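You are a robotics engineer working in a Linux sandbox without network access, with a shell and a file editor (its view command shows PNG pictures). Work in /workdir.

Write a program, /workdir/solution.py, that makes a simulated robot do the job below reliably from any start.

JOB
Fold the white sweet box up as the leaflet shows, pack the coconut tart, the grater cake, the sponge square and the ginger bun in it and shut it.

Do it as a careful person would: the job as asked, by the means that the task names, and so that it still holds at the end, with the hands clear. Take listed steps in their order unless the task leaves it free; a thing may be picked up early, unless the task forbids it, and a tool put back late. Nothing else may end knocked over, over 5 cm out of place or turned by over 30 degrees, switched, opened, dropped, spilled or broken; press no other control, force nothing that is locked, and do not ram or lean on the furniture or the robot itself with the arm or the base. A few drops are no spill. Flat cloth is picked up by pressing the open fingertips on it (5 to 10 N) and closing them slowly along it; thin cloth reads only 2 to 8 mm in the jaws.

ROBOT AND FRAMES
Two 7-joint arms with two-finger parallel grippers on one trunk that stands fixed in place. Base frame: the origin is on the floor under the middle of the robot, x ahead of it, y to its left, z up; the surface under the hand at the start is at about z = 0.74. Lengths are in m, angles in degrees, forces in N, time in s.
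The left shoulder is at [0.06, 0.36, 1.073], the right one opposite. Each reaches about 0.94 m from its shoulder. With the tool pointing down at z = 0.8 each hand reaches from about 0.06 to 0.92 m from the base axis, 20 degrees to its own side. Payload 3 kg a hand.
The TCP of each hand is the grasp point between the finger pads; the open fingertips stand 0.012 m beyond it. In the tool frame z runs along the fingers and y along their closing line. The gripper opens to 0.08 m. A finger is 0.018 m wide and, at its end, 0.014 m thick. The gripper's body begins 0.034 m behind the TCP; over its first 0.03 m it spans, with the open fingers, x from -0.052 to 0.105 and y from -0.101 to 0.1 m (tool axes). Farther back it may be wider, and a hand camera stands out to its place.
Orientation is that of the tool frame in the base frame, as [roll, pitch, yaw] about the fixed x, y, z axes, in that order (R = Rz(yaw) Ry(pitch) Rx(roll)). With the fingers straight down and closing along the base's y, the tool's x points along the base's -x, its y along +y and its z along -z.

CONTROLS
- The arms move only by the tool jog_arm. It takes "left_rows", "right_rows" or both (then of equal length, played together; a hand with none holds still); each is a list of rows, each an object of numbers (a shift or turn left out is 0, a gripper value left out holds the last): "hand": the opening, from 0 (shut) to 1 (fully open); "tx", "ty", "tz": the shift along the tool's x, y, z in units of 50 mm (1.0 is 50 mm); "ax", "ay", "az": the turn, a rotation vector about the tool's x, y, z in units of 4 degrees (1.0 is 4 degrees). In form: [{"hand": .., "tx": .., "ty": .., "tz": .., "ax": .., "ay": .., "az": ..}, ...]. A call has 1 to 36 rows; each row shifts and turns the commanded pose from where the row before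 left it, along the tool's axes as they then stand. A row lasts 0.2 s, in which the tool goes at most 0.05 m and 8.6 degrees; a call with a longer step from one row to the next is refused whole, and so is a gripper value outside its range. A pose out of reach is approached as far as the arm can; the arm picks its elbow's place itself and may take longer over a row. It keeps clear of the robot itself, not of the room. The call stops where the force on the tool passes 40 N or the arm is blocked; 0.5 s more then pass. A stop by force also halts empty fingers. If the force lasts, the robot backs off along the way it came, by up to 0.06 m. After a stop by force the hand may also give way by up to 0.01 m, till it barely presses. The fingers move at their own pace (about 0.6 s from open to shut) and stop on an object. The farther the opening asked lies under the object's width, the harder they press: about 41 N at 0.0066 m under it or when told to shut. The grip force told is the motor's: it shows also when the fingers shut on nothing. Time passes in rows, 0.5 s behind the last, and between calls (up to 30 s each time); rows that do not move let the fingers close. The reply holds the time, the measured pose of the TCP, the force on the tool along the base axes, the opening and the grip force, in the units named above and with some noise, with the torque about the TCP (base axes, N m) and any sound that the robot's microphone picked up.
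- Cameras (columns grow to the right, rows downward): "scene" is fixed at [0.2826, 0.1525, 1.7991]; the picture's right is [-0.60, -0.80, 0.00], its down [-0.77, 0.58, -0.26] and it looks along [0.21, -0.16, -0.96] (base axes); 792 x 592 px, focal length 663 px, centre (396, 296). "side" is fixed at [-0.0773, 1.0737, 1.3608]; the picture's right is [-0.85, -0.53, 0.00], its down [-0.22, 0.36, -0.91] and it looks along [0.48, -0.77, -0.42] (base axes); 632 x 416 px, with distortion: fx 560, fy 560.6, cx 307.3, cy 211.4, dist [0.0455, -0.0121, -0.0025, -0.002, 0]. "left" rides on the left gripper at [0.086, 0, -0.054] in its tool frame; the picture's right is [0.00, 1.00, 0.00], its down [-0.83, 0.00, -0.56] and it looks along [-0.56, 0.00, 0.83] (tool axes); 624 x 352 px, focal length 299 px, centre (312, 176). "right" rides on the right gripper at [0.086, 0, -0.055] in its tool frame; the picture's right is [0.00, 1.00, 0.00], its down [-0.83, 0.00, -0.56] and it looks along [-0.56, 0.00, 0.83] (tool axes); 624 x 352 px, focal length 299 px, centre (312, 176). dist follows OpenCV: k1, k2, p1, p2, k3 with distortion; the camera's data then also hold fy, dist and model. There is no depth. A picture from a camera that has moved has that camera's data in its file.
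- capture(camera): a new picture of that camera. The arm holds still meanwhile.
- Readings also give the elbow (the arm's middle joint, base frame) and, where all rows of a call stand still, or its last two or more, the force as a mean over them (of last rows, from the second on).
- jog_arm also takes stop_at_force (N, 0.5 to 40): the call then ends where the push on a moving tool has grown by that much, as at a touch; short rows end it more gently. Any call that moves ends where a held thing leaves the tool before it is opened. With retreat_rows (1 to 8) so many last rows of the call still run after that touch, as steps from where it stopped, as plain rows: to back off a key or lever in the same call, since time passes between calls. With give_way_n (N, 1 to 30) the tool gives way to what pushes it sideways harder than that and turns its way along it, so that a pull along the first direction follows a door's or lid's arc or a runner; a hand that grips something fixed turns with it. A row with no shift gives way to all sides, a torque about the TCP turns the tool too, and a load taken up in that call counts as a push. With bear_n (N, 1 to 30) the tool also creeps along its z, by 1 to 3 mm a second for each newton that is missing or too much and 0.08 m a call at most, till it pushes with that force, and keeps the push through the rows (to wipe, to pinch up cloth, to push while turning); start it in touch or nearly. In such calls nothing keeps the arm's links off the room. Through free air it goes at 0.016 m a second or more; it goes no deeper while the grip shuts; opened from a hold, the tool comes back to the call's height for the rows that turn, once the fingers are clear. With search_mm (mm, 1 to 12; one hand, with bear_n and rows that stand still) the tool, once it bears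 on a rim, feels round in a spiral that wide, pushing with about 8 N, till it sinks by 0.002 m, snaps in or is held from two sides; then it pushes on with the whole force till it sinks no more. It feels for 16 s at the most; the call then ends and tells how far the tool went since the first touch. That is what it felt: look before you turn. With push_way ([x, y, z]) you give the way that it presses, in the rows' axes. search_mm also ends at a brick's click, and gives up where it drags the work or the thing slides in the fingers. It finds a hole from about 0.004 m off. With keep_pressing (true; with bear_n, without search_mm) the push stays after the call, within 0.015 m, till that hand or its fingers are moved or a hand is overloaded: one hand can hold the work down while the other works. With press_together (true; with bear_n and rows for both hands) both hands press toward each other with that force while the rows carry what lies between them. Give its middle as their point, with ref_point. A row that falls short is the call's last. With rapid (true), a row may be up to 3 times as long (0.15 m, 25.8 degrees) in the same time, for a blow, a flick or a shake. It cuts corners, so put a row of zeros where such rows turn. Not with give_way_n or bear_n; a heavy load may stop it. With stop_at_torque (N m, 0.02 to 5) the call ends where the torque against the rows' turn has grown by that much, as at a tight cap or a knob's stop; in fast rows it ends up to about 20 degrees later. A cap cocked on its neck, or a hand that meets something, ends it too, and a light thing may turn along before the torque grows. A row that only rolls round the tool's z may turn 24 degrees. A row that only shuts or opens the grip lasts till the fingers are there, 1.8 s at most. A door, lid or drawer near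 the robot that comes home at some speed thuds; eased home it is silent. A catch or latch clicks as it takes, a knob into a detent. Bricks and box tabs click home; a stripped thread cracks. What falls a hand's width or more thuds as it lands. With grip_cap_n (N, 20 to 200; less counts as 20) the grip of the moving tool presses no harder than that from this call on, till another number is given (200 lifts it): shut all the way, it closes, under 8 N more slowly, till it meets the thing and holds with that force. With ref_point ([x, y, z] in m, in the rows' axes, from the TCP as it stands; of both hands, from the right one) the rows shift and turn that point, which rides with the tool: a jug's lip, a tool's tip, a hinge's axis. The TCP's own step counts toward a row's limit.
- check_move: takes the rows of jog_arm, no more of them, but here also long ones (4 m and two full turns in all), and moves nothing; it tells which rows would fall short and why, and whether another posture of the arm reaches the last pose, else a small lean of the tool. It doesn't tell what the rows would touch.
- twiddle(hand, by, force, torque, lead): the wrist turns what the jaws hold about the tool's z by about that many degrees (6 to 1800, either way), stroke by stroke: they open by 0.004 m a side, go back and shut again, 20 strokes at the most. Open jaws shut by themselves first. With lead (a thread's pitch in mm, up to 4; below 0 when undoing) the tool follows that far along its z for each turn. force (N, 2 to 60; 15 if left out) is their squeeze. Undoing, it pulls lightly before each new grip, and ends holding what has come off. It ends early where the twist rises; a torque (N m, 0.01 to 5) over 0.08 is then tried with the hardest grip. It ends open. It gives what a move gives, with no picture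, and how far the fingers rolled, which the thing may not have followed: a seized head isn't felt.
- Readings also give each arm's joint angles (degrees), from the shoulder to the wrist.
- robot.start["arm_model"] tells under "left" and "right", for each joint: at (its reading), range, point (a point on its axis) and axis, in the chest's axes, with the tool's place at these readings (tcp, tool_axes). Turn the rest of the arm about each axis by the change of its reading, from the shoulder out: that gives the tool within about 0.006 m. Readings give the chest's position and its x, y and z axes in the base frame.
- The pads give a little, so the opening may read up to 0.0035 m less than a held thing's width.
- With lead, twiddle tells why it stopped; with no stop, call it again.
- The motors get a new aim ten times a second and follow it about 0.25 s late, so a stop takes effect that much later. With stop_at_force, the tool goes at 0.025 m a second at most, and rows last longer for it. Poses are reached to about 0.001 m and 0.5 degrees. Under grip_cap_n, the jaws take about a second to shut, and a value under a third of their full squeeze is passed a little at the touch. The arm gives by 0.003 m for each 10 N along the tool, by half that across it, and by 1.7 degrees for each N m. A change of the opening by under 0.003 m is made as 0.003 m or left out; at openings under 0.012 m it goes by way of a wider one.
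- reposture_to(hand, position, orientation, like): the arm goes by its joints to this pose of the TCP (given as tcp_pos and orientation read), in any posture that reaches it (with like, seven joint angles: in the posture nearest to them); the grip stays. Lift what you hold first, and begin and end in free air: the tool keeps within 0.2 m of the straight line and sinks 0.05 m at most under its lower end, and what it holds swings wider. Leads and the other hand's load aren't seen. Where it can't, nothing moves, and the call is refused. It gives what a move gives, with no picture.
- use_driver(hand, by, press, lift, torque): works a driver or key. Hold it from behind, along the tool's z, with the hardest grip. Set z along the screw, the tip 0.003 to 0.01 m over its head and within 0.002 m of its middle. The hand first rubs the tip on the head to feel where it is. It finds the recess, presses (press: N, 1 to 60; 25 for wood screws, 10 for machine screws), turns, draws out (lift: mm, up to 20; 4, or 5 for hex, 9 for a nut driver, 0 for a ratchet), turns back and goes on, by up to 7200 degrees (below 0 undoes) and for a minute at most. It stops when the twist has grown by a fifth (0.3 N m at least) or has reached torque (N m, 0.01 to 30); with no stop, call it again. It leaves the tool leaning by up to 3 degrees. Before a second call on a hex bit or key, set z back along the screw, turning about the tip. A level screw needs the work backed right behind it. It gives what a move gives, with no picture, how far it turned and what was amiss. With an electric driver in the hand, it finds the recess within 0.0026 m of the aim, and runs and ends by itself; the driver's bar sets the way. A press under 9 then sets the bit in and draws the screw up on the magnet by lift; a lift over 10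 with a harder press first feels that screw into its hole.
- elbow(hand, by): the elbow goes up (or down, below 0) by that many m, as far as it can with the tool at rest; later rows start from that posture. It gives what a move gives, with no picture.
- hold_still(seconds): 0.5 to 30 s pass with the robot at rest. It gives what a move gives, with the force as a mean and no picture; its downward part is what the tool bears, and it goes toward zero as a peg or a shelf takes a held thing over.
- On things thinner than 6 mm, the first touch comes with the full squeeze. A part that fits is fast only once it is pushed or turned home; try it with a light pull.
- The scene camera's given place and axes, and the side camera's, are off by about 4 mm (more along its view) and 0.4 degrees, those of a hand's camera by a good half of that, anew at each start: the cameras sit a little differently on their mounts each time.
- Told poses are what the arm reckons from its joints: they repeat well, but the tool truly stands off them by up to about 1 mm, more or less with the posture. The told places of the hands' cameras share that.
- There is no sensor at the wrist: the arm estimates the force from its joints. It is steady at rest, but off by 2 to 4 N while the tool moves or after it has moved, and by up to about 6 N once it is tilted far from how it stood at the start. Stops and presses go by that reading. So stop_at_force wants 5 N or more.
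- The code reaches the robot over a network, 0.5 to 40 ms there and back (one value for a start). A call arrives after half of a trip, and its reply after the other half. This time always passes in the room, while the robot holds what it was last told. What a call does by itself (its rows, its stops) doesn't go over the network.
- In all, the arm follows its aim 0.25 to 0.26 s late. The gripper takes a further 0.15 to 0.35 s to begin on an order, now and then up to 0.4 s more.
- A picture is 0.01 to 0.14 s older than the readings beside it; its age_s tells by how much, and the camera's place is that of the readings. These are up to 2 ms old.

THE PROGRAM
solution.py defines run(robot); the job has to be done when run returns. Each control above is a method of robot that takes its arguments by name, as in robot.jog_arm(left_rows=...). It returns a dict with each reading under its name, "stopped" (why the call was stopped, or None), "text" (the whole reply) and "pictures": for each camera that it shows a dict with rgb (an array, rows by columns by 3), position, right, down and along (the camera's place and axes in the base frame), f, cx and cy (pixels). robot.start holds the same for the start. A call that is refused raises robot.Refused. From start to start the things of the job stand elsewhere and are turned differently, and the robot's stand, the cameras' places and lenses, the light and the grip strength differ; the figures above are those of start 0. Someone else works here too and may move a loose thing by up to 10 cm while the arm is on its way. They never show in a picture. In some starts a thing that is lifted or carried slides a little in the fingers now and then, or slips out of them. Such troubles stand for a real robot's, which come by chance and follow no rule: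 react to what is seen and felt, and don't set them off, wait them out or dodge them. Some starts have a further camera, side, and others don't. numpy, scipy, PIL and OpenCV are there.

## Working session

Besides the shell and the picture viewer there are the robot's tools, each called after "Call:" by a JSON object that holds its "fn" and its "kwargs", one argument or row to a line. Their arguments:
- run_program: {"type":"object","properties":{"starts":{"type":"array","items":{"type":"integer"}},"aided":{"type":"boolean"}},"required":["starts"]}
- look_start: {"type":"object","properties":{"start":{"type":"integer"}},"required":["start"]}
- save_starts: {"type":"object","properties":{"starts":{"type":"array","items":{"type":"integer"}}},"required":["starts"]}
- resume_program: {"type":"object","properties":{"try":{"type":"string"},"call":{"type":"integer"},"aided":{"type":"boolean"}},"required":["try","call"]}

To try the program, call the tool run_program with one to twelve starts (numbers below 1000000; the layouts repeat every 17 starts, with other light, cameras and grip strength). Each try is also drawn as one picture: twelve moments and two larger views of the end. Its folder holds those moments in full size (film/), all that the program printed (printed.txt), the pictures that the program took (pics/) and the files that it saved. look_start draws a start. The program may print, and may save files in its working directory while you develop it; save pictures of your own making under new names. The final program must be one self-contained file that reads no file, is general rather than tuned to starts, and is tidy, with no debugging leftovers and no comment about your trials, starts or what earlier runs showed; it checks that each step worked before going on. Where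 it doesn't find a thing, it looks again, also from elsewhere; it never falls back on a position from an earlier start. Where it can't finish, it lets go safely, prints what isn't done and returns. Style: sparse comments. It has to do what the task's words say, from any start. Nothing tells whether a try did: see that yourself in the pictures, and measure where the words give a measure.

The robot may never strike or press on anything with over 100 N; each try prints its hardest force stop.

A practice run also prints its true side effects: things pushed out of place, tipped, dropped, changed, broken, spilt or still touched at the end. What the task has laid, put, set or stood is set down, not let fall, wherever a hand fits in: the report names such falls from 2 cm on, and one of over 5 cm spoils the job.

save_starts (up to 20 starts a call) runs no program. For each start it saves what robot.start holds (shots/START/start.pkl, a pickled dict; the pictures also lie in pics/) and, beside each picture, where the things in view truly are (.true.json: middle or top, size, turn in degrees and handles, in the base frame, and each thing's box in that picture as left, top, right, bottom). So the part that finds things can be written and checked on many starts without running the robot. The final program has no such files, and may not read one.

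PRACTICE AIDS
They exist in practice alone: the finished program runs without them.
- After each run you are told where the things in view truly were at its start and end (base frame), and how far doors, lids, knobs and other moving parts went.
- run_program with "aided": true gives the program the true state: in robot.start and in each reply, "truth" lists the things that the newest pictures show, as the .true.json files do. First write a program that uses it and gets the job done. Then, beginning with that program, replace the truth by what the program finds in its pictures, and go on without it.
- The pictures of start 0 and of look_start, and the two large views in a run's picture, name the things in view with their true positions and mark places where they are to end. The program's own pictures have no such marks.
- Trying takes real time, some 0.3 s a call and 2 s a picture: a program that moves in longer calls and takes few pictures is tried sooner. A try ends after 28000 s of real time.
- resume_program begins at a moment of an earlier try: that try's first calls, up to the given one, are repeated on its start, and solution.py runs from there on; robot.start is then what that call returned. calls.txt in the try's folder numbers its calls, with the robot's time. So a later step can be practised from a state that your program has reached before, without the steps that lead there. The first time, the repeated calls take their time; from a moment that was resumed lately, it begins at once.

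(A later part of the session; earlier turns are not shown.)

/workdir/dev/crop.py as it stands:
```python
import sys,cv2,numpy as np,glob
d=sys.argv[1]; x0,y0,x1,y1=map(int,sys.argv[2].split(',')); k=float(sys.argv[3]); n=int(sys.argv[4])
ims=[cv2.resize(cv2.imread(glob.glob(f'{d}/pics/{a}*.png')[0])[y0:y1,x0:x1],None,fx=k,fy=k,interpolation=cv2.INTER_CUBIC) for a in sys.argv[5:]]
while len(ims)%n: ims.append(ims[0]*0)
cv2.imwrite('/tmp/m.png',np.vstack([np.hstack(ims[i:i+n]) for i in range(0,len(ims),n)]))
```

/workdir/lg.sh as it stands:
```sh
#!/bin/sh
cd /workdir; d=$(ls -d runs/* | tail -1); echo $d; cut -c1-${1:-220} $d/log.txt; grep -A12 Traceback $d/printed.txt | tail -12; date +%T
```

Call:
{"fn": "resume_program", "kwargs": {
  "try": "076_start3",
  "call": 305,
  "aided": true
}}

```text
start 3: the program ran to its end; ended at 552 s after 22 calls; force stops 0; side effects: none; picture: runs/078_start3/film.png
truly, at the start (base frame, m): white sweet box middle [0.5, 0.208, 0.741], turned -7.0 degrees; coconut tart middle [0.635, -0.133, 0.762], turned 162.0 degrees; white sweet box inside top [0.501, 0.21, 0.743], turned -7.0 degrees; grater cake middle [0.609, -0.211, 0.762], turned 166.0 degrees; sponge square middle [0.583, -0.288, 0.762], turned 157.0 degrees; ginger bun middle [0.557, -0.366, 0.762], turned 162.0 degrees; cooling board middle [0.596, -0.249, 0.746], turned 162.0 degrees; white sweet box right side middle [0.606, 0.195, 0.741], turned to 0.0 degrees (shut 90.0, open 0.0); white sweet box right back ear middle [0.62, 0.304, 0.741], turned to 0.0 degrees (shut 90.0, open 0.0); white sweet box right front ear middle [0.592, 0.083, 0.741], turned to -0.0 degrees (shut 90.0, open 0.0); leaflet middle [0.872, 0.054, 0.873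], turned -83.0 degrees; white sweet box back wall middle [0.514, 0.318, 0.741], turned to -0.0 degrees (shut 90.0, open 0.0); white sweet box front wall middle [0.486, 0.098, 0.741], turned to -0.0 degrees (shut 90.0, open 0.0); white sweet box wall top middle [0.483, 0.07, 0.741], turned to -0.0 degrees (shut 90.0, open 0.0); white sweet box right lid wing middle [0.623, 0.415, 0.741], turned to 0.0 degrees (shut 90.0, open 0.0); white sweet box inner wall middle [0.48, 0.043, 0.741], turned to 0.0 degrees (shut 90.0, open 0.0)
truly, at the end (base frame, m): white sweet box middle [0.624, 0.007, 0.748], turned 19.0 degrees; coconut tart middle [0.636, -0.136, 0.762], turned 161.0 degrees; white sweet box inside top [0.624, 0.009, 0.749], turned 19.0 degrees; grater cake middle [0.61, -0.213, 0.762], turned 165.0 degrees; sponge square middle [0.583, -0.291, 0.762], turned 156.0 degrees; ginger bun middle [0.557, -0.369, 0.762], turned 161.0 degrees; white sweet box right lid wing middle [0.643, 0.212, 0.826], turned to 69.5 degrees (shut 90.0, open 0.0); white sweet box left lid wing middle [0.485, 0.159, 0.826], turned to 69.1 degrees (shut 90.0, open 0.0); white sweet box left back ear middle [0.546, 0.07, 0.767], turned to 90.3 degrees (shut 90.0, open 0.0); white sweet box right back ear middle [0.649, 0.105, 0.767], turned to 89.6 degrees (shut 90.0, open 0.0); white sweet box lid middle [0.561, 0.193, 0.81], turned to 15.9 degrees (shut 90.0, open 0.0); white sweet box back wall middle [0.589, 0.111, 0.751], turned to 26.0 degrees (shut 90.0, open 0.0); white sweet box left side middle [0.546, -0.017, 0.772], turned to 89.0 degrees (shut 90.0, open 0.0); white sweet box right side middle [0.702, 0.035, 0.772], turned to 88.8 degrees (shut 90.0, open 0.0); white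 sweet box lid flap middle [0.546, 0.24, 0.873], turned to 99.7 degrees (shut 90.0, open 0.0); leaflet middle [0.872, 0.054, 0.873], turned -83.0 degrees
truly, parts that move: white sweet box right side turns from 90 (shut) to 0 (open) degrees: 0 at the start, 0 to 88.9 on the way, 88.8 at the end; white sweet box right back ear turns from 90 (shut) to 0 (open) degrees: 0 at the start, 0 to 89.6 on the way, 89.6 at the end; white sweet box right front ear turns from 90 (shut) to 0 (open) degrees: -0 at the start, -0 to -0 on the way, -0 at the end; white sweet box back wall turns from 90 (shut) to 0 (open) degrees: -0 at the start, -0 to 90.5 on the way, 26 at the end; white sweet box front wall turns from 90 (shut) to 0 (open) degrees: -0 at the start, -0 to 89.9 on the way, 89.5 at the end; white sweet box wall top turns from 90 (shut) to 0 (open) degrees: -0 at the start, -0 to 81.8 on the way, 81.7 at the end; white sweet box right lid wing turns from 90 (shut) to 0 (open) degrees: 0 at the start, 0 to 93.4 on the way, 69.5 at the end; white sweet box inner wall turns from 90 (shut) to 0 (open) degrees: 0 at the start, 0 to 98.7 on the way, 97.4 at the end
```

```bash
cd /workdir && ./lg.sh 260 | sed -E 's/([LR][BFS]|WT|IW|FW)\??=[0-9]* //g'; python dev/crop.py runs/078_start3 110,110,350,330 1.3 4 $(ls runs/078*/pics | grep png | tail -7 | cut -c1-3)
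```

```text
runs/078_start3
0 plan right (15, 180) room 102/99 [ 64.  33.  -1.  96. -15.  42.  54.]
3 plan left (15, 180) room 50/39 [ -15.   22.   15.  108.   -1.   65. -160.]
7 half l[ 98.4 158.2 156.3] e[0.6 0.2 0.4] F[3.9 0.4 0. ] w0.0/33 r[-98.2 158.  155.8] e[-0.4  0.1 -0.1] F[-0.8  1.7 -0.3] w0.0/32 BW=43 LID=17 LW=78 RW=78 FL=100 box[-0.8  0.6  2. ] 19 t0
8 squeeze l[ 87.8 158.4 156.5] e[-0.   0.5  0.6] F[ 3.7  0.6 -0.3] w0.0/33 r[-88.4 158.  155.6] e[-0.6  0.  -0.3] F[-1.   2.3 -0.6] w0.0/32 BW=38 LID=15 LW=94 RW=92 FL=100 box[-2.4  2.2  1. ] 20 t0
11 62,28 l[ 88.5  82.9 168.2] e[0.7 0.4 0.2] F[ 3.3  1.  -0.1] w0.0/32 r[-88.1  82.9 168.8] e[-0.3  0.4  0.8] F[2.2 2.2 0.1] w0.0/32 BW=44 LID=16 LW=93 RW=92 FL=100 box[ -2.3 -53.1   3. ] 20 t1
13 75,36 l[ 88.1  31.7 155.3] e[0.3 0.  0.7] F[3.5 2.4 0.7] w0.0/33 r[-88.6  31.3 155.5] e[-0.8 -0.4  0.9] F[1.1 2.5 2. ] w0.0/32 BW=38 LID=29 LW=93 RW=92 FL=100 box[ -0.2 -91.1   1. ] 20 t0
15 82,46 l[ 88.9  -0.5 132.1] e[1.1 0.1 0.5] F[3.2 0.5 1.7] w0.0/33 r[-88.9  -0.3 132.5] e[-1.1  0.3  0.9] F[1.9 0.7 1.6] w0.0/32 BW=30 LID=23 LW=92 RW=92 FL=100 box[  -0.1 -158.2    7. ] 20 t4
17 86,58 l[ 88.9 -21.1 104.3] e[1.2 0.3 1.1] F[3.7 1.9 2.4] w0.0/32 r[-88.5 -21.5 104.1] e[-0.7 -0.1  0.9] F[0.5 1.4 2.1] w0.0/32 BW=27 LID=27 LW=92 RW=93 FL=100 box[  -1.7 -159.7    7. ] 19 t4
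19 88,72 l[ 88.9 -31.8  70.8] e[1.1 0.1 0.1] F[4.3 1.8 2.1] w0.0/32 r[-89.2 -32.8  71. ] e[-1.4 -0.9  0.3] F[-0.9  1.4  2. ] w0.0/32 BW=22 LID=20 LW=93 RW=92 FL=100 box[  -3.9 -168.5    8. ] 19 t4
20 free l[112.2 -31.9  71.4] e[0.4 0.  0.7] F[0.8 0.4 0.1] w0.0/32 r[-112.5  -32.1   71. ] e[-0.7 -0.2  0.3] F[3.1 1.4 1.7] w0.0/32 BW=26 LID=16 LW=69 RW=70 FL=100 box[  -4.2 -169.5    8. ] 19 t4
22 5s BW=26 LID=16 LW=69 RW=70 FL=100 box[  -4.2 -169.5    8. ] 19 t4
09:14:18
```

View /tmp/m.png

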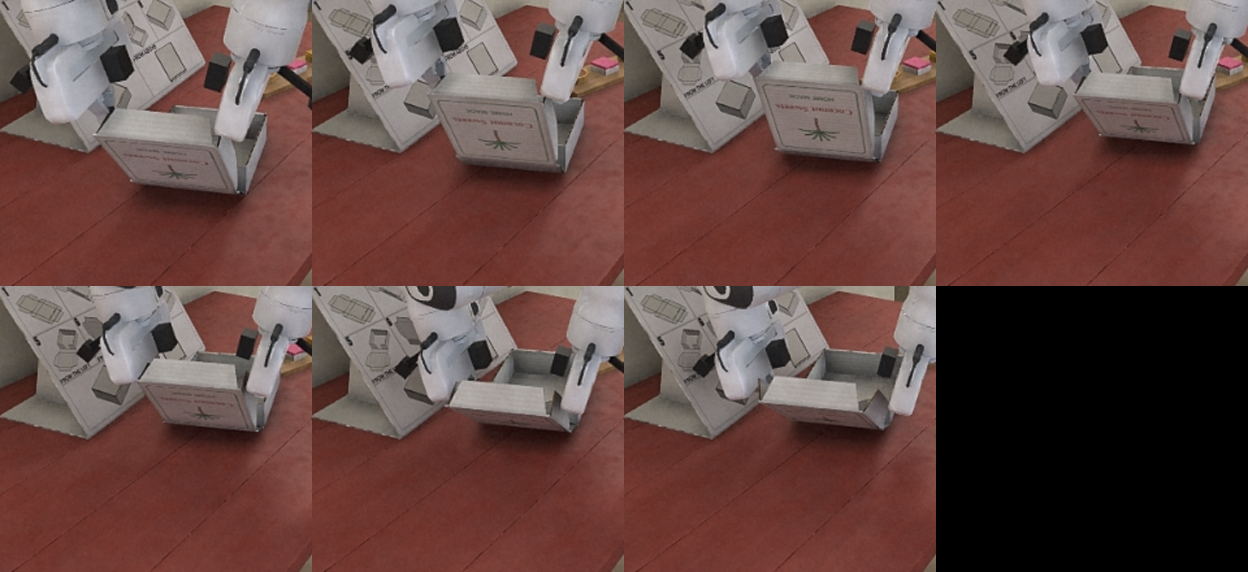

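```bash
cd /workdir && ls && ls dev && wc -l dev/*.py && cat dev/core.py
```

```text
dev
lg.sh
mk.sh
pics
runs
shots
solution.py
start0
box.py
clear.py
core.py
crop.py
dbg.py
geo.py
kin.py
lay.py
lib1.py
lib2.py
mont.py
off.py
old
rect.py
starts.py
steps.py
t20.py
t21.py
t22.py
t23.py
t24.py
t25.py
t26.py
t27.py
t28.py
t29.py
t30.py
t31.py
t32.py
t33.py
t34.py
t35.py
t36.py
t37.py
t38.py
t39.py
t40.py
t41.py
t42.py
t43.py
t44.py
t45.py
t46.py
t47.py
t48.py
t49.py
t50.py
t51.py
    49 dev/box.py
    26 dev/clear.py
   377 dev/core.py
     5 dev/crop.py
    46 dev/dbg.py
    12 dev/geo.py
    80 dev/kin.py
    20 dev/lay.py
   117 dev/lib1.py
    19 dev/lib2.py
    11 dev/mont.py
    25 dev/off.py
    16 dev/rect.py
     6 dev/starts.py
   129 dev/steps.py
    28 dev/t20.py
    26 dev/t21.py
    20 dev/t22.py
    16 dev/t23.py
    41 dev/t24.py
    41 dev/t25.py
    44 dev/t26.py
    43 dev/t27.py
    46 dev/t28.py
    48 dev/t29.py
    27 dev/t30.py
    19 dev/t31.py
    15 dev/t32.py
    24 dev/t33.py
    16 dev/t34.py
    19 dev/t35.py
    27 dev/t36.py
    24 dev/t37.py
    44 dev/t38.py
    18 dev/t39.py
    46 dev/t40.py
    38 dev/t41.py
    39 dev/t42.py
    34 dev/t43.py
    30 dev/t44.py
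    54 dev/t45.py
    37 dev/t46.py
    47 dev/t47.py
    37 dev/t48.py
    59 dev/t49.py
     8 dev/t50.py
    54 dev/t51.py
  2007 total
"""Fold the sweet box, pack the four sweets and shut it.

Lengths are in mm, angles in degrees. Poses are (point, axes) pairs in the work frame: its origin is
on the table under the middle of the box's base, u runs across the blank, v toward the lid.
"""
import cv2
import numpy as np
from scipy.spatial.transform import Rotation

HANDS = ('left', 'right')
OTHER = {'left': 'right', 'right': 'left'}


class Trouble(Exception):
    """A step did not go as planned."""


def V(*a):
    return np.array(a, float)


def sind(a):
    return np.sin(np.radians(a))


def cosd(a):
    return np.cos(np.radians(a))


def Rx(a):
    return Rotation.from_euler('x', a, degrees=True).as_matrix()


def Ry(a):
    return Rotation.from_euler('y', a, degrees=True).as_matrix()


def Rz(a):
    return Rotation.from_euler('z', a, degrees=True).as_matrix()


def tool(yaw, lean=0.0, roll=0.0):
    """Fingers down, closing along yaw + 90; the hand leans toward yaw, then rolls about the fingers."""
    return Rz(yaw) @ Ry(lean) @ np.diag([-1.0, 1.0, -1.0]) @ Rz(roll)


def at(point, offset, R):
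    """The pose that puts the tool's point `offset` on `point`."""
    return V(*point) - R @ V(*offset), R


def moved(pose, du=0.0, dv=0.0, dz=0.0):
    return pose[0] + V(du, dv, dz), pose[1]


def between(a, b, n):
    turn = Rotation.from_matrix(a[1].T @ b[1]).as_rotvec()
    return [(a[0] + (b[0] - a[0]) * t, a[1] @ Rotation.from_rotvec(turn * t).as_matrix())
            for t in np.arange(1, n + 1) / n]


def pieces(a, b, step, turn):
    angle = np.degrees(Rotation.from_matrix(a[1].T @ b[1]).magnitude())
    return max(1, int(np.ceil(max(np.linalg.norm(b[0] - a[0]) / step, angle / turn) - 1e-6)))


# ---------------------------------------------------------------- arm model (the left arm mirrors the right)

LINKS = [(0, 0, 0), (0, 0, -90), (0, 316, 90), (82.5, 0, 90), (-82.5, 384, -90), (0, 0, 90), (88, 0, 90)]
SIGN = V(1, 1, 1, -1, 1, -1, 1)
ZERO = V(0, 0, 0, 0, 0, 180, 45)
LOW = V(-164, -99, -164, 6, -164, -33, -209)
HIGH = V(164, 99, 164, 174, 164, 179, 119)
SHOULDER = V(60, -360, 1073)
MIRROR = {'left': V(1, -1, 1), 'right': V(1, 1, 1)}
FLANGE = np.block([[Rz(135) @ np.diag([1, 1, 1]), V(0, 0, 207)[:, None]], [V(0, 0, 0, 1)]])
PARK = V(-35, -5, 0, 125, 0, 55, -35)
CAPSULES = [(1, (0, 0, -70), (0, 0, 70), 62), (1, (0, 0, 0), (0, -190, 0), 60), (2, (0, 0, -120), (0, 0, -70), 58),
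            (2, (0, 0, -70), (82, 55, 0), 56), (3, (0, 0, -58), (0, 0, 58), 56), (3, (0, 0, 55), (-82, 75, 0), 56),
            (4, (0, 0, -300), (0, 0, -220), 57), (4, (0, 15, -215), (0, 55, -150), 50),
            (4, (0, 70, -150), (0, 90, -20), 34), (4, (0, 45, 0), (0, 82, 0), 50), (5, (0, 0, -10), (0, 0, 15), 50),
            (5, (20, 0, 10), (88, 0, 5), 48), (5, (88, -25, 0), (88, 45, 0), 47), (6, (0, 0, 50), (0, 0, 75), 46),
            (6, (30, 30, 82), (58, 58, 82), 27), (7, (0, -75, -95), (0, 75, -95), 32),
            (7, (0, -78, -58), (0, 78, -58), 26), (7, (88, 0, -55), (30, 0, -88), 20),
            (7, (-38, 0, -58), (-38, 0, -75), 22), (7, (0, -40, -3), (0, 40, -3), 15)]
BALLS = np.array([(link, *(V(*a) + (V(*b) - a) * t), 1, r) for link, a, b, r in CAPSULES
                  for t in np.linspace(0, 1, int(np.linalg.norm(V(*b) - a) / (0.8 * r)) + 2)])
BALL_LINK, BALL_R = BALLS[:, 0].astype(int), BALLS[:, 5]


def frames(q):
    t = np.radians(q * SIGN + ZERO)
    T = np.eye(4)
    T[:3, 3] = SHOULDER
    out = []
    for i, (a, d, twist) in enumerate(LINKS):
        c, s, ca, sa = np.cos(t[..., i]), np.sin(t[..., i]), cosd(twist), sind(twist)
        o = 0 * c
        A = np.stack([c, -s, o, o + a, s * ca, c * ca, o - sa, o - d * sa,
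                      s * sa, c * sa, o + ca, o + d * ca, o, o, o, o + 1], -1)
        T = T @ A.reshape(*c.shape, 4, 4)
        out.append(T)
    return np.stack(out + [T @ FLANGE], -3)


def mirrored(hand, pose):
    m = MIRROR[hand]
    return pose[0] * m, pose[1] * np.outer(m, m)


def tool_pose(hand, q):
    T = frames(q)[7]
    return mirrored(hand, (T[:3, 3], T[:3, :3]))


def follow(hand, q, pose, rounds):
    """Least joint change from each posture in q to the pose, and how far each ends from it."""
    p, R = mirrored(hand, pose)
    for _ in range(rounds):
        F = frames(q)
        axes, tcp = F[:, :7, :3, 2] * SIGN[:, None], F[:, 7:, :3, 3]
        miss = np.hstack([(p - tcp[:, 0]) / 200,
                          Rotation.from_matrix(R @ F[:, 7, :3, :3].transpose(0, 2, 1)).as_rotvec()])
        J = np.concatenate([np.cross(axes, tcp - F[:, :7, :3, 3]) / 200, axes], 2)
        dq = (J @ np.linalg.solve(J.transpose(0, 2, 1) @ J + 1e-4 * np.eye(6), miss[..., None]))[..., 0]
        dq *= np.minimum(1, 0.4 / (np.abs(dq).max(1, keepdims=True) + 1e-9))
        q = np.clip(q + np.degrees(dq), LOW, HIGH)
    return q, 200 * np.linalg.norm(miss, axis=1)


def balls(hand, q):
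    F = frames(np.asarray(q, float))[..., BALL_LINK, :3, :]
    return np.einsum('...ij,...j->...i', F, BALLS[:, 1:5]) * MIRROR[hand]


def arm_gap(A, B):
    """Least distance between two arms, each given by its balls."""
    d = (A * A).sum(-1)[..., :, None] + (B * B).sum(-1)[..., None, :] - 2 * A @ np.swapaxes(B, -1, -2)
    return (np.sqrt(np.maximum(d, 0)) - BALL_R[:, None] - BALL_R).min((-1, -2))


def solid_gap(P, solids):
    """Least distance from an arm to blocks (centre, axes, half sizes) and to the robot's columns."""
    outer = BALL_LINK >= 4
    foot = np.stack([P[..., 0] - SHOULDER[0], np.abs(P[..., 1]) + SHOULDER[1],
                     np.maximum(P[..., 2] - SHOULDER[2], 0)], -1)
    gap = (np.linalg.norm(foot, axis=-1) - BALL_R - 85)[..., outer].min(-1)
    for centre, axes, half in solids:
        d = np.abs((P - centre) @ axes) - half
        d = np.linalg.norm(np.maximum(d, 0), axis=-1) + np.minimum(d.max(-1), 0)
        gap = np.minimum(gap, (d - BALL_R).min(-1))
    return gap


class Plan:
    """One way for a hand to go through a list of poses; room is the least margin on the way."""

    def __init__(self, hand, key, poses, path, body, room, cost):
        self.hand, self.key, self.poses, self.path, self.body = hand, key, poses, path, body
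        self.room, self.cost = room, cost


class Arms:
    """Moves the two arms in the work frame."""

    def __init__(self, robot):
        self.robot, self.last = robot, robot.start
        self.table = 740.0
        self.origin, self.axes = V(0, 0, self.table), np.eye(3)
        self.fixtures, self.clutter = [], []
        self.aim = {h: self.measured(h) for h in HANDS}

    def measured(self, hand):
        axes = Rotation.from_euler('xyz', self.last[hand + '_orientation'], degrees=True).as_matrix()
        return 1000 * V(*self.last[hand + '_tcp_pos']), axes

    def joints(self, hand):
        return V(*self.last[hand + '_joint angles'])

    def width(self, hand):
        return 1000 * self.last[hand + '_width']

    def force(self, hand):
        return self.axes.T @ V(*self.last[hand + '_ft_force'])

    def world(self, pose):
        return self.origin + self.axes @ pose[0], self.axes @ pose[1]

    def local(self, pose):
        return self.axes.T @ (pose[0] - self.origin), self.axes.T @ pose[1]

    def pose(self, hand):
        return self.local(self.aim[hand])

    def lag(self, hand):
        """How far the tool is pushed off its aim."""
        return self.axes.T @ (self.measured(hand)[0] - self.aim[hand][0])

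    def call(self, name, **arguments):
        try:
            reply = getattr(self.robot, name)(**arguments)
        except self.robot.Refused as refusal:
            raise Trouble(f'{name} was refused: {refusal}') from None
        if 'left_tcp_pos' in reply:
            self.last = reply
        return reply

    def wait(self, seconds):
        self.call('hold_still', seconds=seconds)

    def move(self, ways, step=40, turn=7, widths=None, **options):
        """Take each hand through its list of poses, in straight pieces."""
        ways = {h: [self.aim[h]] + [self.world(p) for p in way] for h, way in ways.items()}
        path = []
        for i in range(1, max(map(len, ways.values()))):
            legs = [(way[min(i - 1, len(way) - 1)], way[min(i, len(way) - 1)]) for way in ways.values()]
            n = max(pieces(*leg, step, turn) for leg in legs)
            path += [dict(zip(ways, poses)) for poses in zip(*[between(*leg, n) for leg in legs])]
        for _ in range(3):
            fault = None
            while path and not fault:
                fault = self.jog(path[:36], widths or {}, options)
                path = path if fault else path[36:]
            if not fault or 'left the tool' not in fault:
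                break
            path = self.remainder(path)
        if fault and 'stop_at_force' not in options:
            raise Trouble(fault)
        return fault

    def remainder(self, path):
        """What is left of a path from where the hands have stopped."""
        left = [sum(pieces(self.aim[h], pose, 0.1, 0.1) for h, pose in poses.items()) for poses in path[:36]]
        return path[min(int(np.argmin(left)) + 1, len(path) - 1):]

    def jog(self, path, widths, options):
        rows = {h + '_rows': [] for h in path[0]}
        for poses in path:
            for h, (p, R) in poses.items():
                p0, R0 = self.aim[h]
                row = np.r_[R0.T @ (p - p0) / 50, Rotation.from_matrix(R0.T @ R).as_rotvec(degrees=True) / 4]
                row = dict(zip(('tx', 'ty', 'tz', 'ax', 'ay', 'az'), map(float, row)))
                rows[h + '_rows'].append({**row, 'hand': float(widths[h]) / 80} if h in widths else row)
                self.aim[h] = p, R
        try:
            reply = self.call('jog_arm', **rows, **options)
            fault = reply['stopped'] or ('out of reach' in reply['text'] and 'a pose was out of reach')
        except Trouble as trouble:
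            fault = str(trouble)
        if fault:
            self.aim.update({h: self.measured(h) for h in path[0]})
        return fault

    def go(self, hand, *poses, width=None, **options):
        return self.move({hand: poses}, widths=None if width is None else {hand: width}, **options)

    def shift(self, hand, du=0.0, dv=0.0, dz=0.0, **options):
        return self.go(hand, moved(self.pose(hand), du, dv, dz), **options)

    def grip(self, hand, width, **options):
        return self.go(hand, self.pose(hand), width=width, **options)

    def plans(self, hand, variants):
        """All workable postures for each variant, a list of poses under some key; earlier ones are preferred."""
        found = []
        for rank, (key, poses) in enumerate(variants.items()):
            way = [self.world(p) for p in poses]
            x, y, _ = way[0][0] * MIRROR[hand] - SHOULDER
            seeds = [(np.degrees(np.arctan2(y, x)) - 0.7 * swivel, 35, swivel, 100, 0, 50, roll)
                     for swivel in (-75, -50, -25, 0, 25, 50, 75) for roll in (-160, -45, 70)]
            q, miss = follow(hand, np.vstack([seeds, self.joints(hand)]), way[0], 22)
            q = q[miss < 1]
            q = q[np.unique(np.round(q / 8), axis=0, return_index=True)[1]]
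            if not len(q):
                continue
            path, worst = [q], np.zeros(len(q))
            for a, b in zip(way, way[1:]):
                for pose in between(a, b, pieces(a, b, 70, 20)):
                    q, miss = follow(hand, q, pose, 4)
                    path.append(q)
                    worst = np.maximum(worst, miss)
            path = np.stack(path, 1)
            body = balls(hand, path)
            slack = np.minimum(np.minimum(path - LOW, HIGH - path).min(-1), path[..., 3] - 28)
            low = (body[..., 2] - BALL_R)[..., BALL_LINK < 7].min(-1) - self.table - 50
            room = np.minimum.reduce([4 * (slack - 2), low, 2 * solid_gap(body, self.fixtures)]).min(1)
            change = np.abs(path[:, 0] - self.joints(hand)) @ V(1, 1, 1, 1, 1, 1, 0.4)
            cost = 2 * rank + 0.03 * change + 0.04 * np.abs(path[:, 0, [2, 4]]).sum(1)
            found += [Plan(hand, key, poses, *f) for f, w in zip(zip(path, body, room, cost), worst) if w < 1]
        return found

    @staticmethod
    def merit(room, cost):
        return min(room, 40) - cost

    def choose(self, variants, hands=HANDS, busy=False):
        """The best plan for a job of one hand; with busy, the other hand has to stay where it is."""
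        best, top = None, -np.inf
        for hand in hands:
            other = OTHER[hand]
            there = balls(other, self.joints(other) if busy else PARK)
            for plan in self.plans(hand, variants):
                plan.room = min(plan.room, arm_gap(plan.body, there).min() - 10)
                if plan.room > 0 and self.merit(plan.room, plan.cost) > top:
                    best, top = plan, self.merit(plan.room, plan.cost)
        if best is None:
            raise Trouble('no posture reaches the work')
        return best

    def choose_pair(self, holder, holds, variants):
        """The best plans for one hand that holds the work and the other that works on it."""
        works = [p for p in self.plans(OTHER[holder], variants) if p.room > 0]
        best, top = None, -np.inf
        for hold in sorted(self.plans(holder, holds), key=lambda p: -self.merit(p.room, p.cost)):
            for work in works:
                room, cost = min(hold.room, work.room), hold.cost + work.cost
                if room > 0 and self.merit(room, cost) > top:
                    room = min(room, arm_gap(work.body, hold.body[-1]).min() - 10)
                    if room > 0 and self.merit(room, cost) > top:
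                        best, top = (hold, work), self.merit(room, cost)
                        hold.shared = work.shared = room
        if best is None:
            raise Trouble('no two postures reach the work together')
        return best

    def route(self, hand, goal):
        """Postures to pass on the way to goal, and the least clearance."""
        start, other = self.joints(hand), balls(OTHER[hand], self.joints(OTHER[hand]))
        t = np.linspace(0, 1, 13)[:, None]

        def offset(q, dy, dz):
            p, R = tool_pose(hand, q)
            return follow(hand, q[None], (p + V(0, -dy, dz) * MIRROR[hand], R), 8)[0][0]

        def clearance(way):
            P = balls(hand, np.vstack([a + (b - a) * t for a, b in zip(way, way[1:])]))
            gaps = arm_gap(P, other) - 10, solid_gap(P, self.fixtures + self.clutter)
            return min(g.min() + max(0, 25 - min(g[0], g[-1])) for g in gaps)

        ways = [[], [offset((start + goal) / 2, 0, 100)], [offset(start, 0, 120), offset(goal, 0, 120)],
                [offset(start, 150, 30), offset(goal, 150, 30)], [PARK],
                [offset(start, 0, 150), PARK, offset(goal, 0, 150)], [offset(start, 150, 80), PARK, offset(goal, 150, 80)]]
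        rated = [(way + [goal], clearance([start] + way + [goal])) for way in ways]
        return max(rated, key=lambda r: min(r[1], 20) - len(r[0]))

    def travel(self, hand, goal, pose=None):
        """Go through free air to a posture, and to the pose that goes with it."""
        way, clearance = self.route(hand, goal)
        if clearance < 0:
            raise Trouble('no clear way for the arm')
        for q in way:
            start = self.joints(hand)
            n = int(np.abs((q - start) * V(1, 1, 1, 1, 1, 1, 0.3)).max() // 70) + 1
            for k in range(1, n + 1):
                like = start + (q - start) * k / n
                p, R = self.world(pose) if pose and q is goal and k == n else tool_pose(hand, like)
                try:
                    reply = self.call('reposture_to', hand=hand, position=(p / 1000).tolist(), like=like.tolist(),
                                      orientation=Rotation.from_matrix(R).as_euler('xyz', degrees=True).tolist())
                finally:
                    self.aim[hand] = self.measured(hand)
                if reply['stopped']:
                    raise Trouble(reply['stopped'])
                self.aim[hand] = p, R

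    def park(self, hand):
        if np.abs(self.joints(hand) - PARK).max() > 5:
            self.travel(hand, PARK)

    def start(self, plan, busy=False):
        """Bring the hand to the plan's first pose, with the other hand out of its way unless that is busy."""
        other = OTHER[plan.hand]
        if not busy and (arm_gap(plan.body, balls(other, self.joints(other))).min() < 60
                         or self.route(plan.hand, plan.path[0])[1] < 20):
            self.park(other)
        self.travel(plan.hand, plan.path[0], plan.poses[0])
        return plan.hand
```

```bash
cd /workdir && cat dev/box.py dev/steps.py dev/dbg.py
```

```text
# ---------------------------------------------------------------- the blank

def both(half):
    """An outline that is the same on either side of the v axis."""
    return half + [(-u, v) for u, v in half[::-1]]


WING = [(77, 142), (85, 144), (92, 149), (100, 157), (110, 172), (118, 187), (118, 277), (77, 291)]
# name: (parent, a point of its crease, the way it runs from there, outline on the flat blank)
PANELS = {'base': (None, None, None, both([(81.5, -86.5), (81.5, 86.5)])),
          'front': ('base', (0, -86.5), -90, both([(82, -135.5), (82, -86.5)])),
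          'top': ('front', (0, -135.5), -90, both([(78, -141.5), (78, -135.5)])),
          'inner': ('top', (0, -141.5), -90, both([(75, -188), (78, -141.5)])),
          'back': ('base', (0, 86.5), 90, both([(81, 86.5), (81, 135.5)])),
          'lid': ('back', (0, 135.5), 90, both([(77, 135.5), (77, 298)])),
          'flap': ('lid', (0, 298), 90, both([(72, 298), (60, 338)]))}
SIDES = {1: 'far', -1: 'near'}
ENDS = {1: 'back', -1: 'front'}
for s, name in SIDES.items():
    for part, (parent, (u, v), way, outline) in {
            'side': ('base', (81.5, 0), 90 - 90 * s, [(81.5, -83), (130, -83), (130, 84), (81.5, 84)]),
            'back ear': (name + ' side', (0, 84), 90, [(84, 84), (128, 84), (128, 120), (118, 140), (84, 140)]),
            'front ear': (name + ' side', (0, -83), -90, [(84, -142), (118, -142), (128, -122), (128, -83), (84, -83)]),
            'wing': ('lid', (77, 0), 90 - 90 * s, WING)}.items():
        PANELS[f'{name} {part}'] = parent, (s * u, v), way, [(s * u, v) for u, v in outline][::s]


def folded(name, angles):
    """Shift and turn that take a panel from its place on the flat blank to its place at these crease angles."""
    parent, point, way, _ = PANELS[name]
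    if parent is None:
        return np.zeros(3), np.eye(3)
    p, R = folded(parent, angles)
    turn = Rotation.from_rotvec(V(sind(way), -cosd(way), 0) * angles.get(name, 0), degrees=True).as_matrix()
    point = V(*point, 1.5)
    return p + R @ (point - turn @ point), R @ turn


def riding(name, angles, pose):
    """Where a pose that is given on the flat blank ends up when it rides on a panel."""
    p, R = folded(name, angles)
    return p + R @ pose[0], R @ pose[1]


def astride(u, v, way, roll):
    """On the flat blank: the jaws on the card's faces with their tips at (u, v), reaching in from `way`."""
    return at((u, v, 1.5), (0, 0, 12), tool(way, 90, roll))


# ---------------------------------------------------------------- folding

def foot(u, v, z, R, width=0):
    """The pose with the lowest corner of the fingertips at height z and their middle over (u, v)."""
    drop = 9 * abs(R[2, 0]) + (width / 2 + 14) * abs(R[2, 1])
    return at((u, v, z + drop), (0, 0, 12), R)


def holds(places, yaws, leans, width=0, z=3):
    """Ways to press the card down with the fingertips."""
    return {(u, v, yaw, lean, roll): [moved(foot(u, v, z, tool(yaw, lean, roll), width), dz=dz) for dz in (75, 0)]
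            for u, v in places for yaw in yaws for lean, roll in leans}


class Crease:
    """A crease on the table at (u, v), whose panel lies toward yaw when flat; roll turns the hand round."""

    def __init__(self, u, v, yaw, length, roll=0):
        self.point, self.axes, self.length, self.roll = V(u, v, 1.5), Rz(yaw), length, roll

    def pose(self, out, up, lean, across=0.0, depth=12.0):
        """The jaws close across the crease; (out, up) is where the point (across, depth) of the tool goes."""
        lean = Ry(lean)
        p = V(out, 0, up) - lean @ V(across, 0, -depth)
        return self.point + self.axes @ p, self.axes @ lean @ tool(-90, 0, self.roll)

    def pad(self, a, squeeze, below=0.0):
        """The outer pad of the open jaws on the panel's edge, reaching `below` under it."""
        return self.pose(self.length * cosd(a) + 1.5 * sind(a) - squeeze, self.length * sind(a) - 1.5 - below, 3, 30)

    def bite(self, a, lean, depth):
        """The panel's edge between the jaws."""
        slant = abs(90 - lean - a)
        r = self.length - (depth + 3 * sind(slant)) / cosd(slant) / 2
        return self.pose(r * cosd(a), r * sind(a), lean, 0, 12 - depth / 2)

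    def pinch(self, a, depth):
        return moved(self.bite(a, 90 - a, depth), dz=2)

    def tip(self, a, push):
        """The shut fingertips on the panel's edge."""
        return self.pose(self.length * cosd(a), self.length * sind(a) + 1.5 * abs(cosd(a)) - push, 0)


def span(a, b, step):
    return np.linspace(a, b, int(np.ceil(abs(b - a) / step)) + 1)[1:]


class Folder(Arms):
    def press(self, plan, depth=8, width=0, busy=False):
        hand = self.start(plan, busy)
        self.go(hand, moved(plan.poses[-1], dz=5), width=width)
        self.go(hand, moved(plan.poses[-1], dz=-depth), step=3)
        self.st('hold', hand)

    def unpress(self, hand, height=75):
        self.shift(hand, dz=16, step=5)
        self.shift(hand, dz=height - 8)

    def stroke(self, hand, crease, top):
        """Press the pad against the flat panel's edge and take it up; True if the edge stayed on the pad."""
        self.go(hand, moved(crease.pad(0, -5), dz=4), width=60)
        self.go(hand, crease.pad(0, -5, 1), crease.pad(0, 7, 1), step=3)
        self.go(hand, *[crease.pad(a, np.interp(a, (25, 45), (7, 5)), 1) for a in span(0, top, 4)], step=5)
        self.wait(1.5)
        self.st(f'stroke{top}', hand)
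        held = self.last[hand + '_grip_force'] > 1.5
        self.go(hand, crease.pad(top, 1, 1), crease.pad(top * 0.7, -1, 1), crease.pad(top * 0.4, -7, 1), step=6)
        self.st('rel')
        return held

    @staticmethod
    def first_bite(crease, a):
        lean = min(22, a)
        return lean, min(11, (crease.length * sind(a) - 1.5 - 14 * sind(lean)) / cosd(lean))

    def flip(self, hand, crease, a):
        """Shut the jaws on a slightly raised panel and lift, so that it turns up between them."""
        lean, depth = self.first_bite(crease, a)
        self.go(hand, moved(crease.bite(a, lean, depth), dz=5), width=34)
        self.go(hand, crease.bite(a, lean, depth), step=3)
        self.grip(hand, 0)
        self.st('shut', hand)
        self.go(hand, *[moved(crease.bite(b, lean, depth), dz=1) for b in span(a, 90 - lean, 10)], step=6)
        self.st('flip', hand)
        return 90 - lean, depth

    def swing(self, hand, crease, depth, a, b):
        self.go(hand, *[crease.pinch(c, depth) for c in span(a, b, 5)], step=8, turn=5)
        self.st(f'swing{b}', hand)

    def overfold(self, hand, crease, a, top=148):
        self.go(hand, crease.tip(a, -3), width=0)
        self.go(hand, crease.tip(a, 3), step=3)
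        self.st('on', hand)
        self.go(hand, *[crease.tip(b, 3) for b in span(a, 100, 5)], step=4)
        self.st('100', hand)
        self.go(hand, *[crease.tip(b, 3) for b in span(100, top, 6)], step=5)
        self.wait(4)
        self.st('top', hand)
        self.go(hand, *[crease.tip(b, 2) for b in span(top, 90, 7)], crease.tip(90, -12), step=6)
        self.go(hand, crease.tip(90, -60))
        self.st('rel', hand)


def side(s, v, roll):
    return Crease(81.5 * s, v, 90 - 90 * s, 48.5, roll)


def ear_way(s, e, yaw, top=140):
    """The shut fingers' way round the crease of the ear at side s and end e."""
    R = tool(yaw)
    way = []
    for a in (-25, *span(-25, top, 15)):
        along, out = V(-s * sind(a), e * cosd(a), 0), V(s * cosd(a), e * sind(a), 0)
        reach = 9 * abs(out @ R[:, 0]) + 15 * abs(out @ R[:, 1])
        way.append((V(83 * s, 83.5 * e, 24) + 36 * along + (1.5 + reach) * out, R))
    return way


def side_way(s, v, yaw, top=155):
    """The shut fingers' way that pushes side s over."""
    R = tool(yaw)
    reach = 9 * abs(R[0, 0]) + 14 * abs(R[0, 1])
    way = [(V(s * (81.5 + 39 * cosd(a) + 1.5 * sind(a) + reach), v, 13.5 + 39 * sind(a) - 1.5 * cosd(a)), R)
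           for a in span(80, top, 10)]
    return [moved(way[0], 28 * s, 0, -5)] + way

np.set_printoptions(suppress=True, precision=1, linewidth=200)
LOG=open('log.txt','w')
def log(*a): print(*a,file=LOG,flush=True)
SHORT={'right side':'RS','left side':'LS','right back ear':'RB','left back ear':'LB','right front ear':'RF','left front ear':'LF','front wall':'FW','wall top':'WT','inner wall':'IW','back wall':'BW','lid':'LID','lid flap':'FL','right lid wing':'RW','left lid wing':'LW'}
class Debug:
    truth={}; seen=set(); n=0; verbose=False
    def note(s,rep):
        if rep.get('truth'):
            s.seen=set()
            for t in rep['truth']: s.truth[t['name']]=t; s.seen.add(t['name'])
    def call(s,name,**kw):
        try: rep=super().call(name,**kw)
        except Trouble as t: log(s.n,'REFUSED',t); raise
        s.n+=1; s.note(rep)
        extra=[l for l in rep['text'].split('\n') if l.strip() and not l.startswith(('t:','left_','right_','chest','stopped','left joints','right joints','picture','stops so far'))]
        if name=='capture': extra=[]
        if extra or rep['stopped']: log(s.n,name,'TEXT',extra,'STOP',rep['stopped'])
        if name=='reposture_to':
            d=np.abs(s.joints(kw['hand'])-kw['like']).max()
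            if d>3 or s.verbose: log(s.n,'repost',kw['hand'],rep['t'],s.joints(kw['hand']),V(*kw['like']))
        return rep
    def ang(s,k): return s.truth['white sweet box '+{v:k for k,v in SHORT.items()}[k]]['now']
    def true_frame(s):
        B=s.truth['white sweet box']; x,y=np.array(B['centre'][:2])*1000; yaw=B['yaw']; ys=[]
        for a,b_,off in (('left side','right side',0),('front wall','back wall',-90)):
            a,b_='white sweet box '+a,'white sweet box '+b_
            if a in s.seen and b_ in s.seen:
                d=np.array(s.truth[b_]['pivot'])-s.truth[a]['pivot']; ys.append(np.degrees(np.arctan2(d[1],d[0]))+off)
        return x,y,np.mean([yaw]+[q for q in ys if abs(q-yaw)<1])
    def frame(s,f=None):
        x,y,yaw=f or s.true_frame(); s.origin=V(x,y,740); s.axes=Rz(yaw)
    def st(s,tag,*hs):
        B=s.truth.get('white sweet box')
        bx='' if B is None else f"box{s.axes.T@(np.array(B['centre'])*1000-s.origin)} {B['yaw']:.0f} t{B['tilt']}"
        log(s.n,tag,*[f"{h[0]}{s.local(s.measured(h))[0]} e{s.lag(h)} F{s.force(h)} w{s.width(h):.1f}/{s.last[h+'_grip_force']:.0f}" for h in hs],' '.join(f"{SHORT[k[16:]]}{'' if k in s.seen else '?'}={t['now']:.0f}" for k,t in s.truth.items() if 'now' in t and abs(t['now'])>1.4),bx)
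    def cap(s,c): return s.call('capture',camera=c)['pictures'][c]
    def start(s,plan,busy=False):
        log(s.n,'plan',plan.hand,plan.key,'room %.0f/%.0f'%(plan.room,getattr(plan,'shared',99)),plan.path[0].round())
        return super().start(plan,busy)
class Bot(Debug,Folder): pass
def run(robot):
    b=Bot(robot); b.note(robot.start)
    try: main(b)
    except Trouble as t:
        log('TROUBLE',t); b.st('halt','left','right')
```

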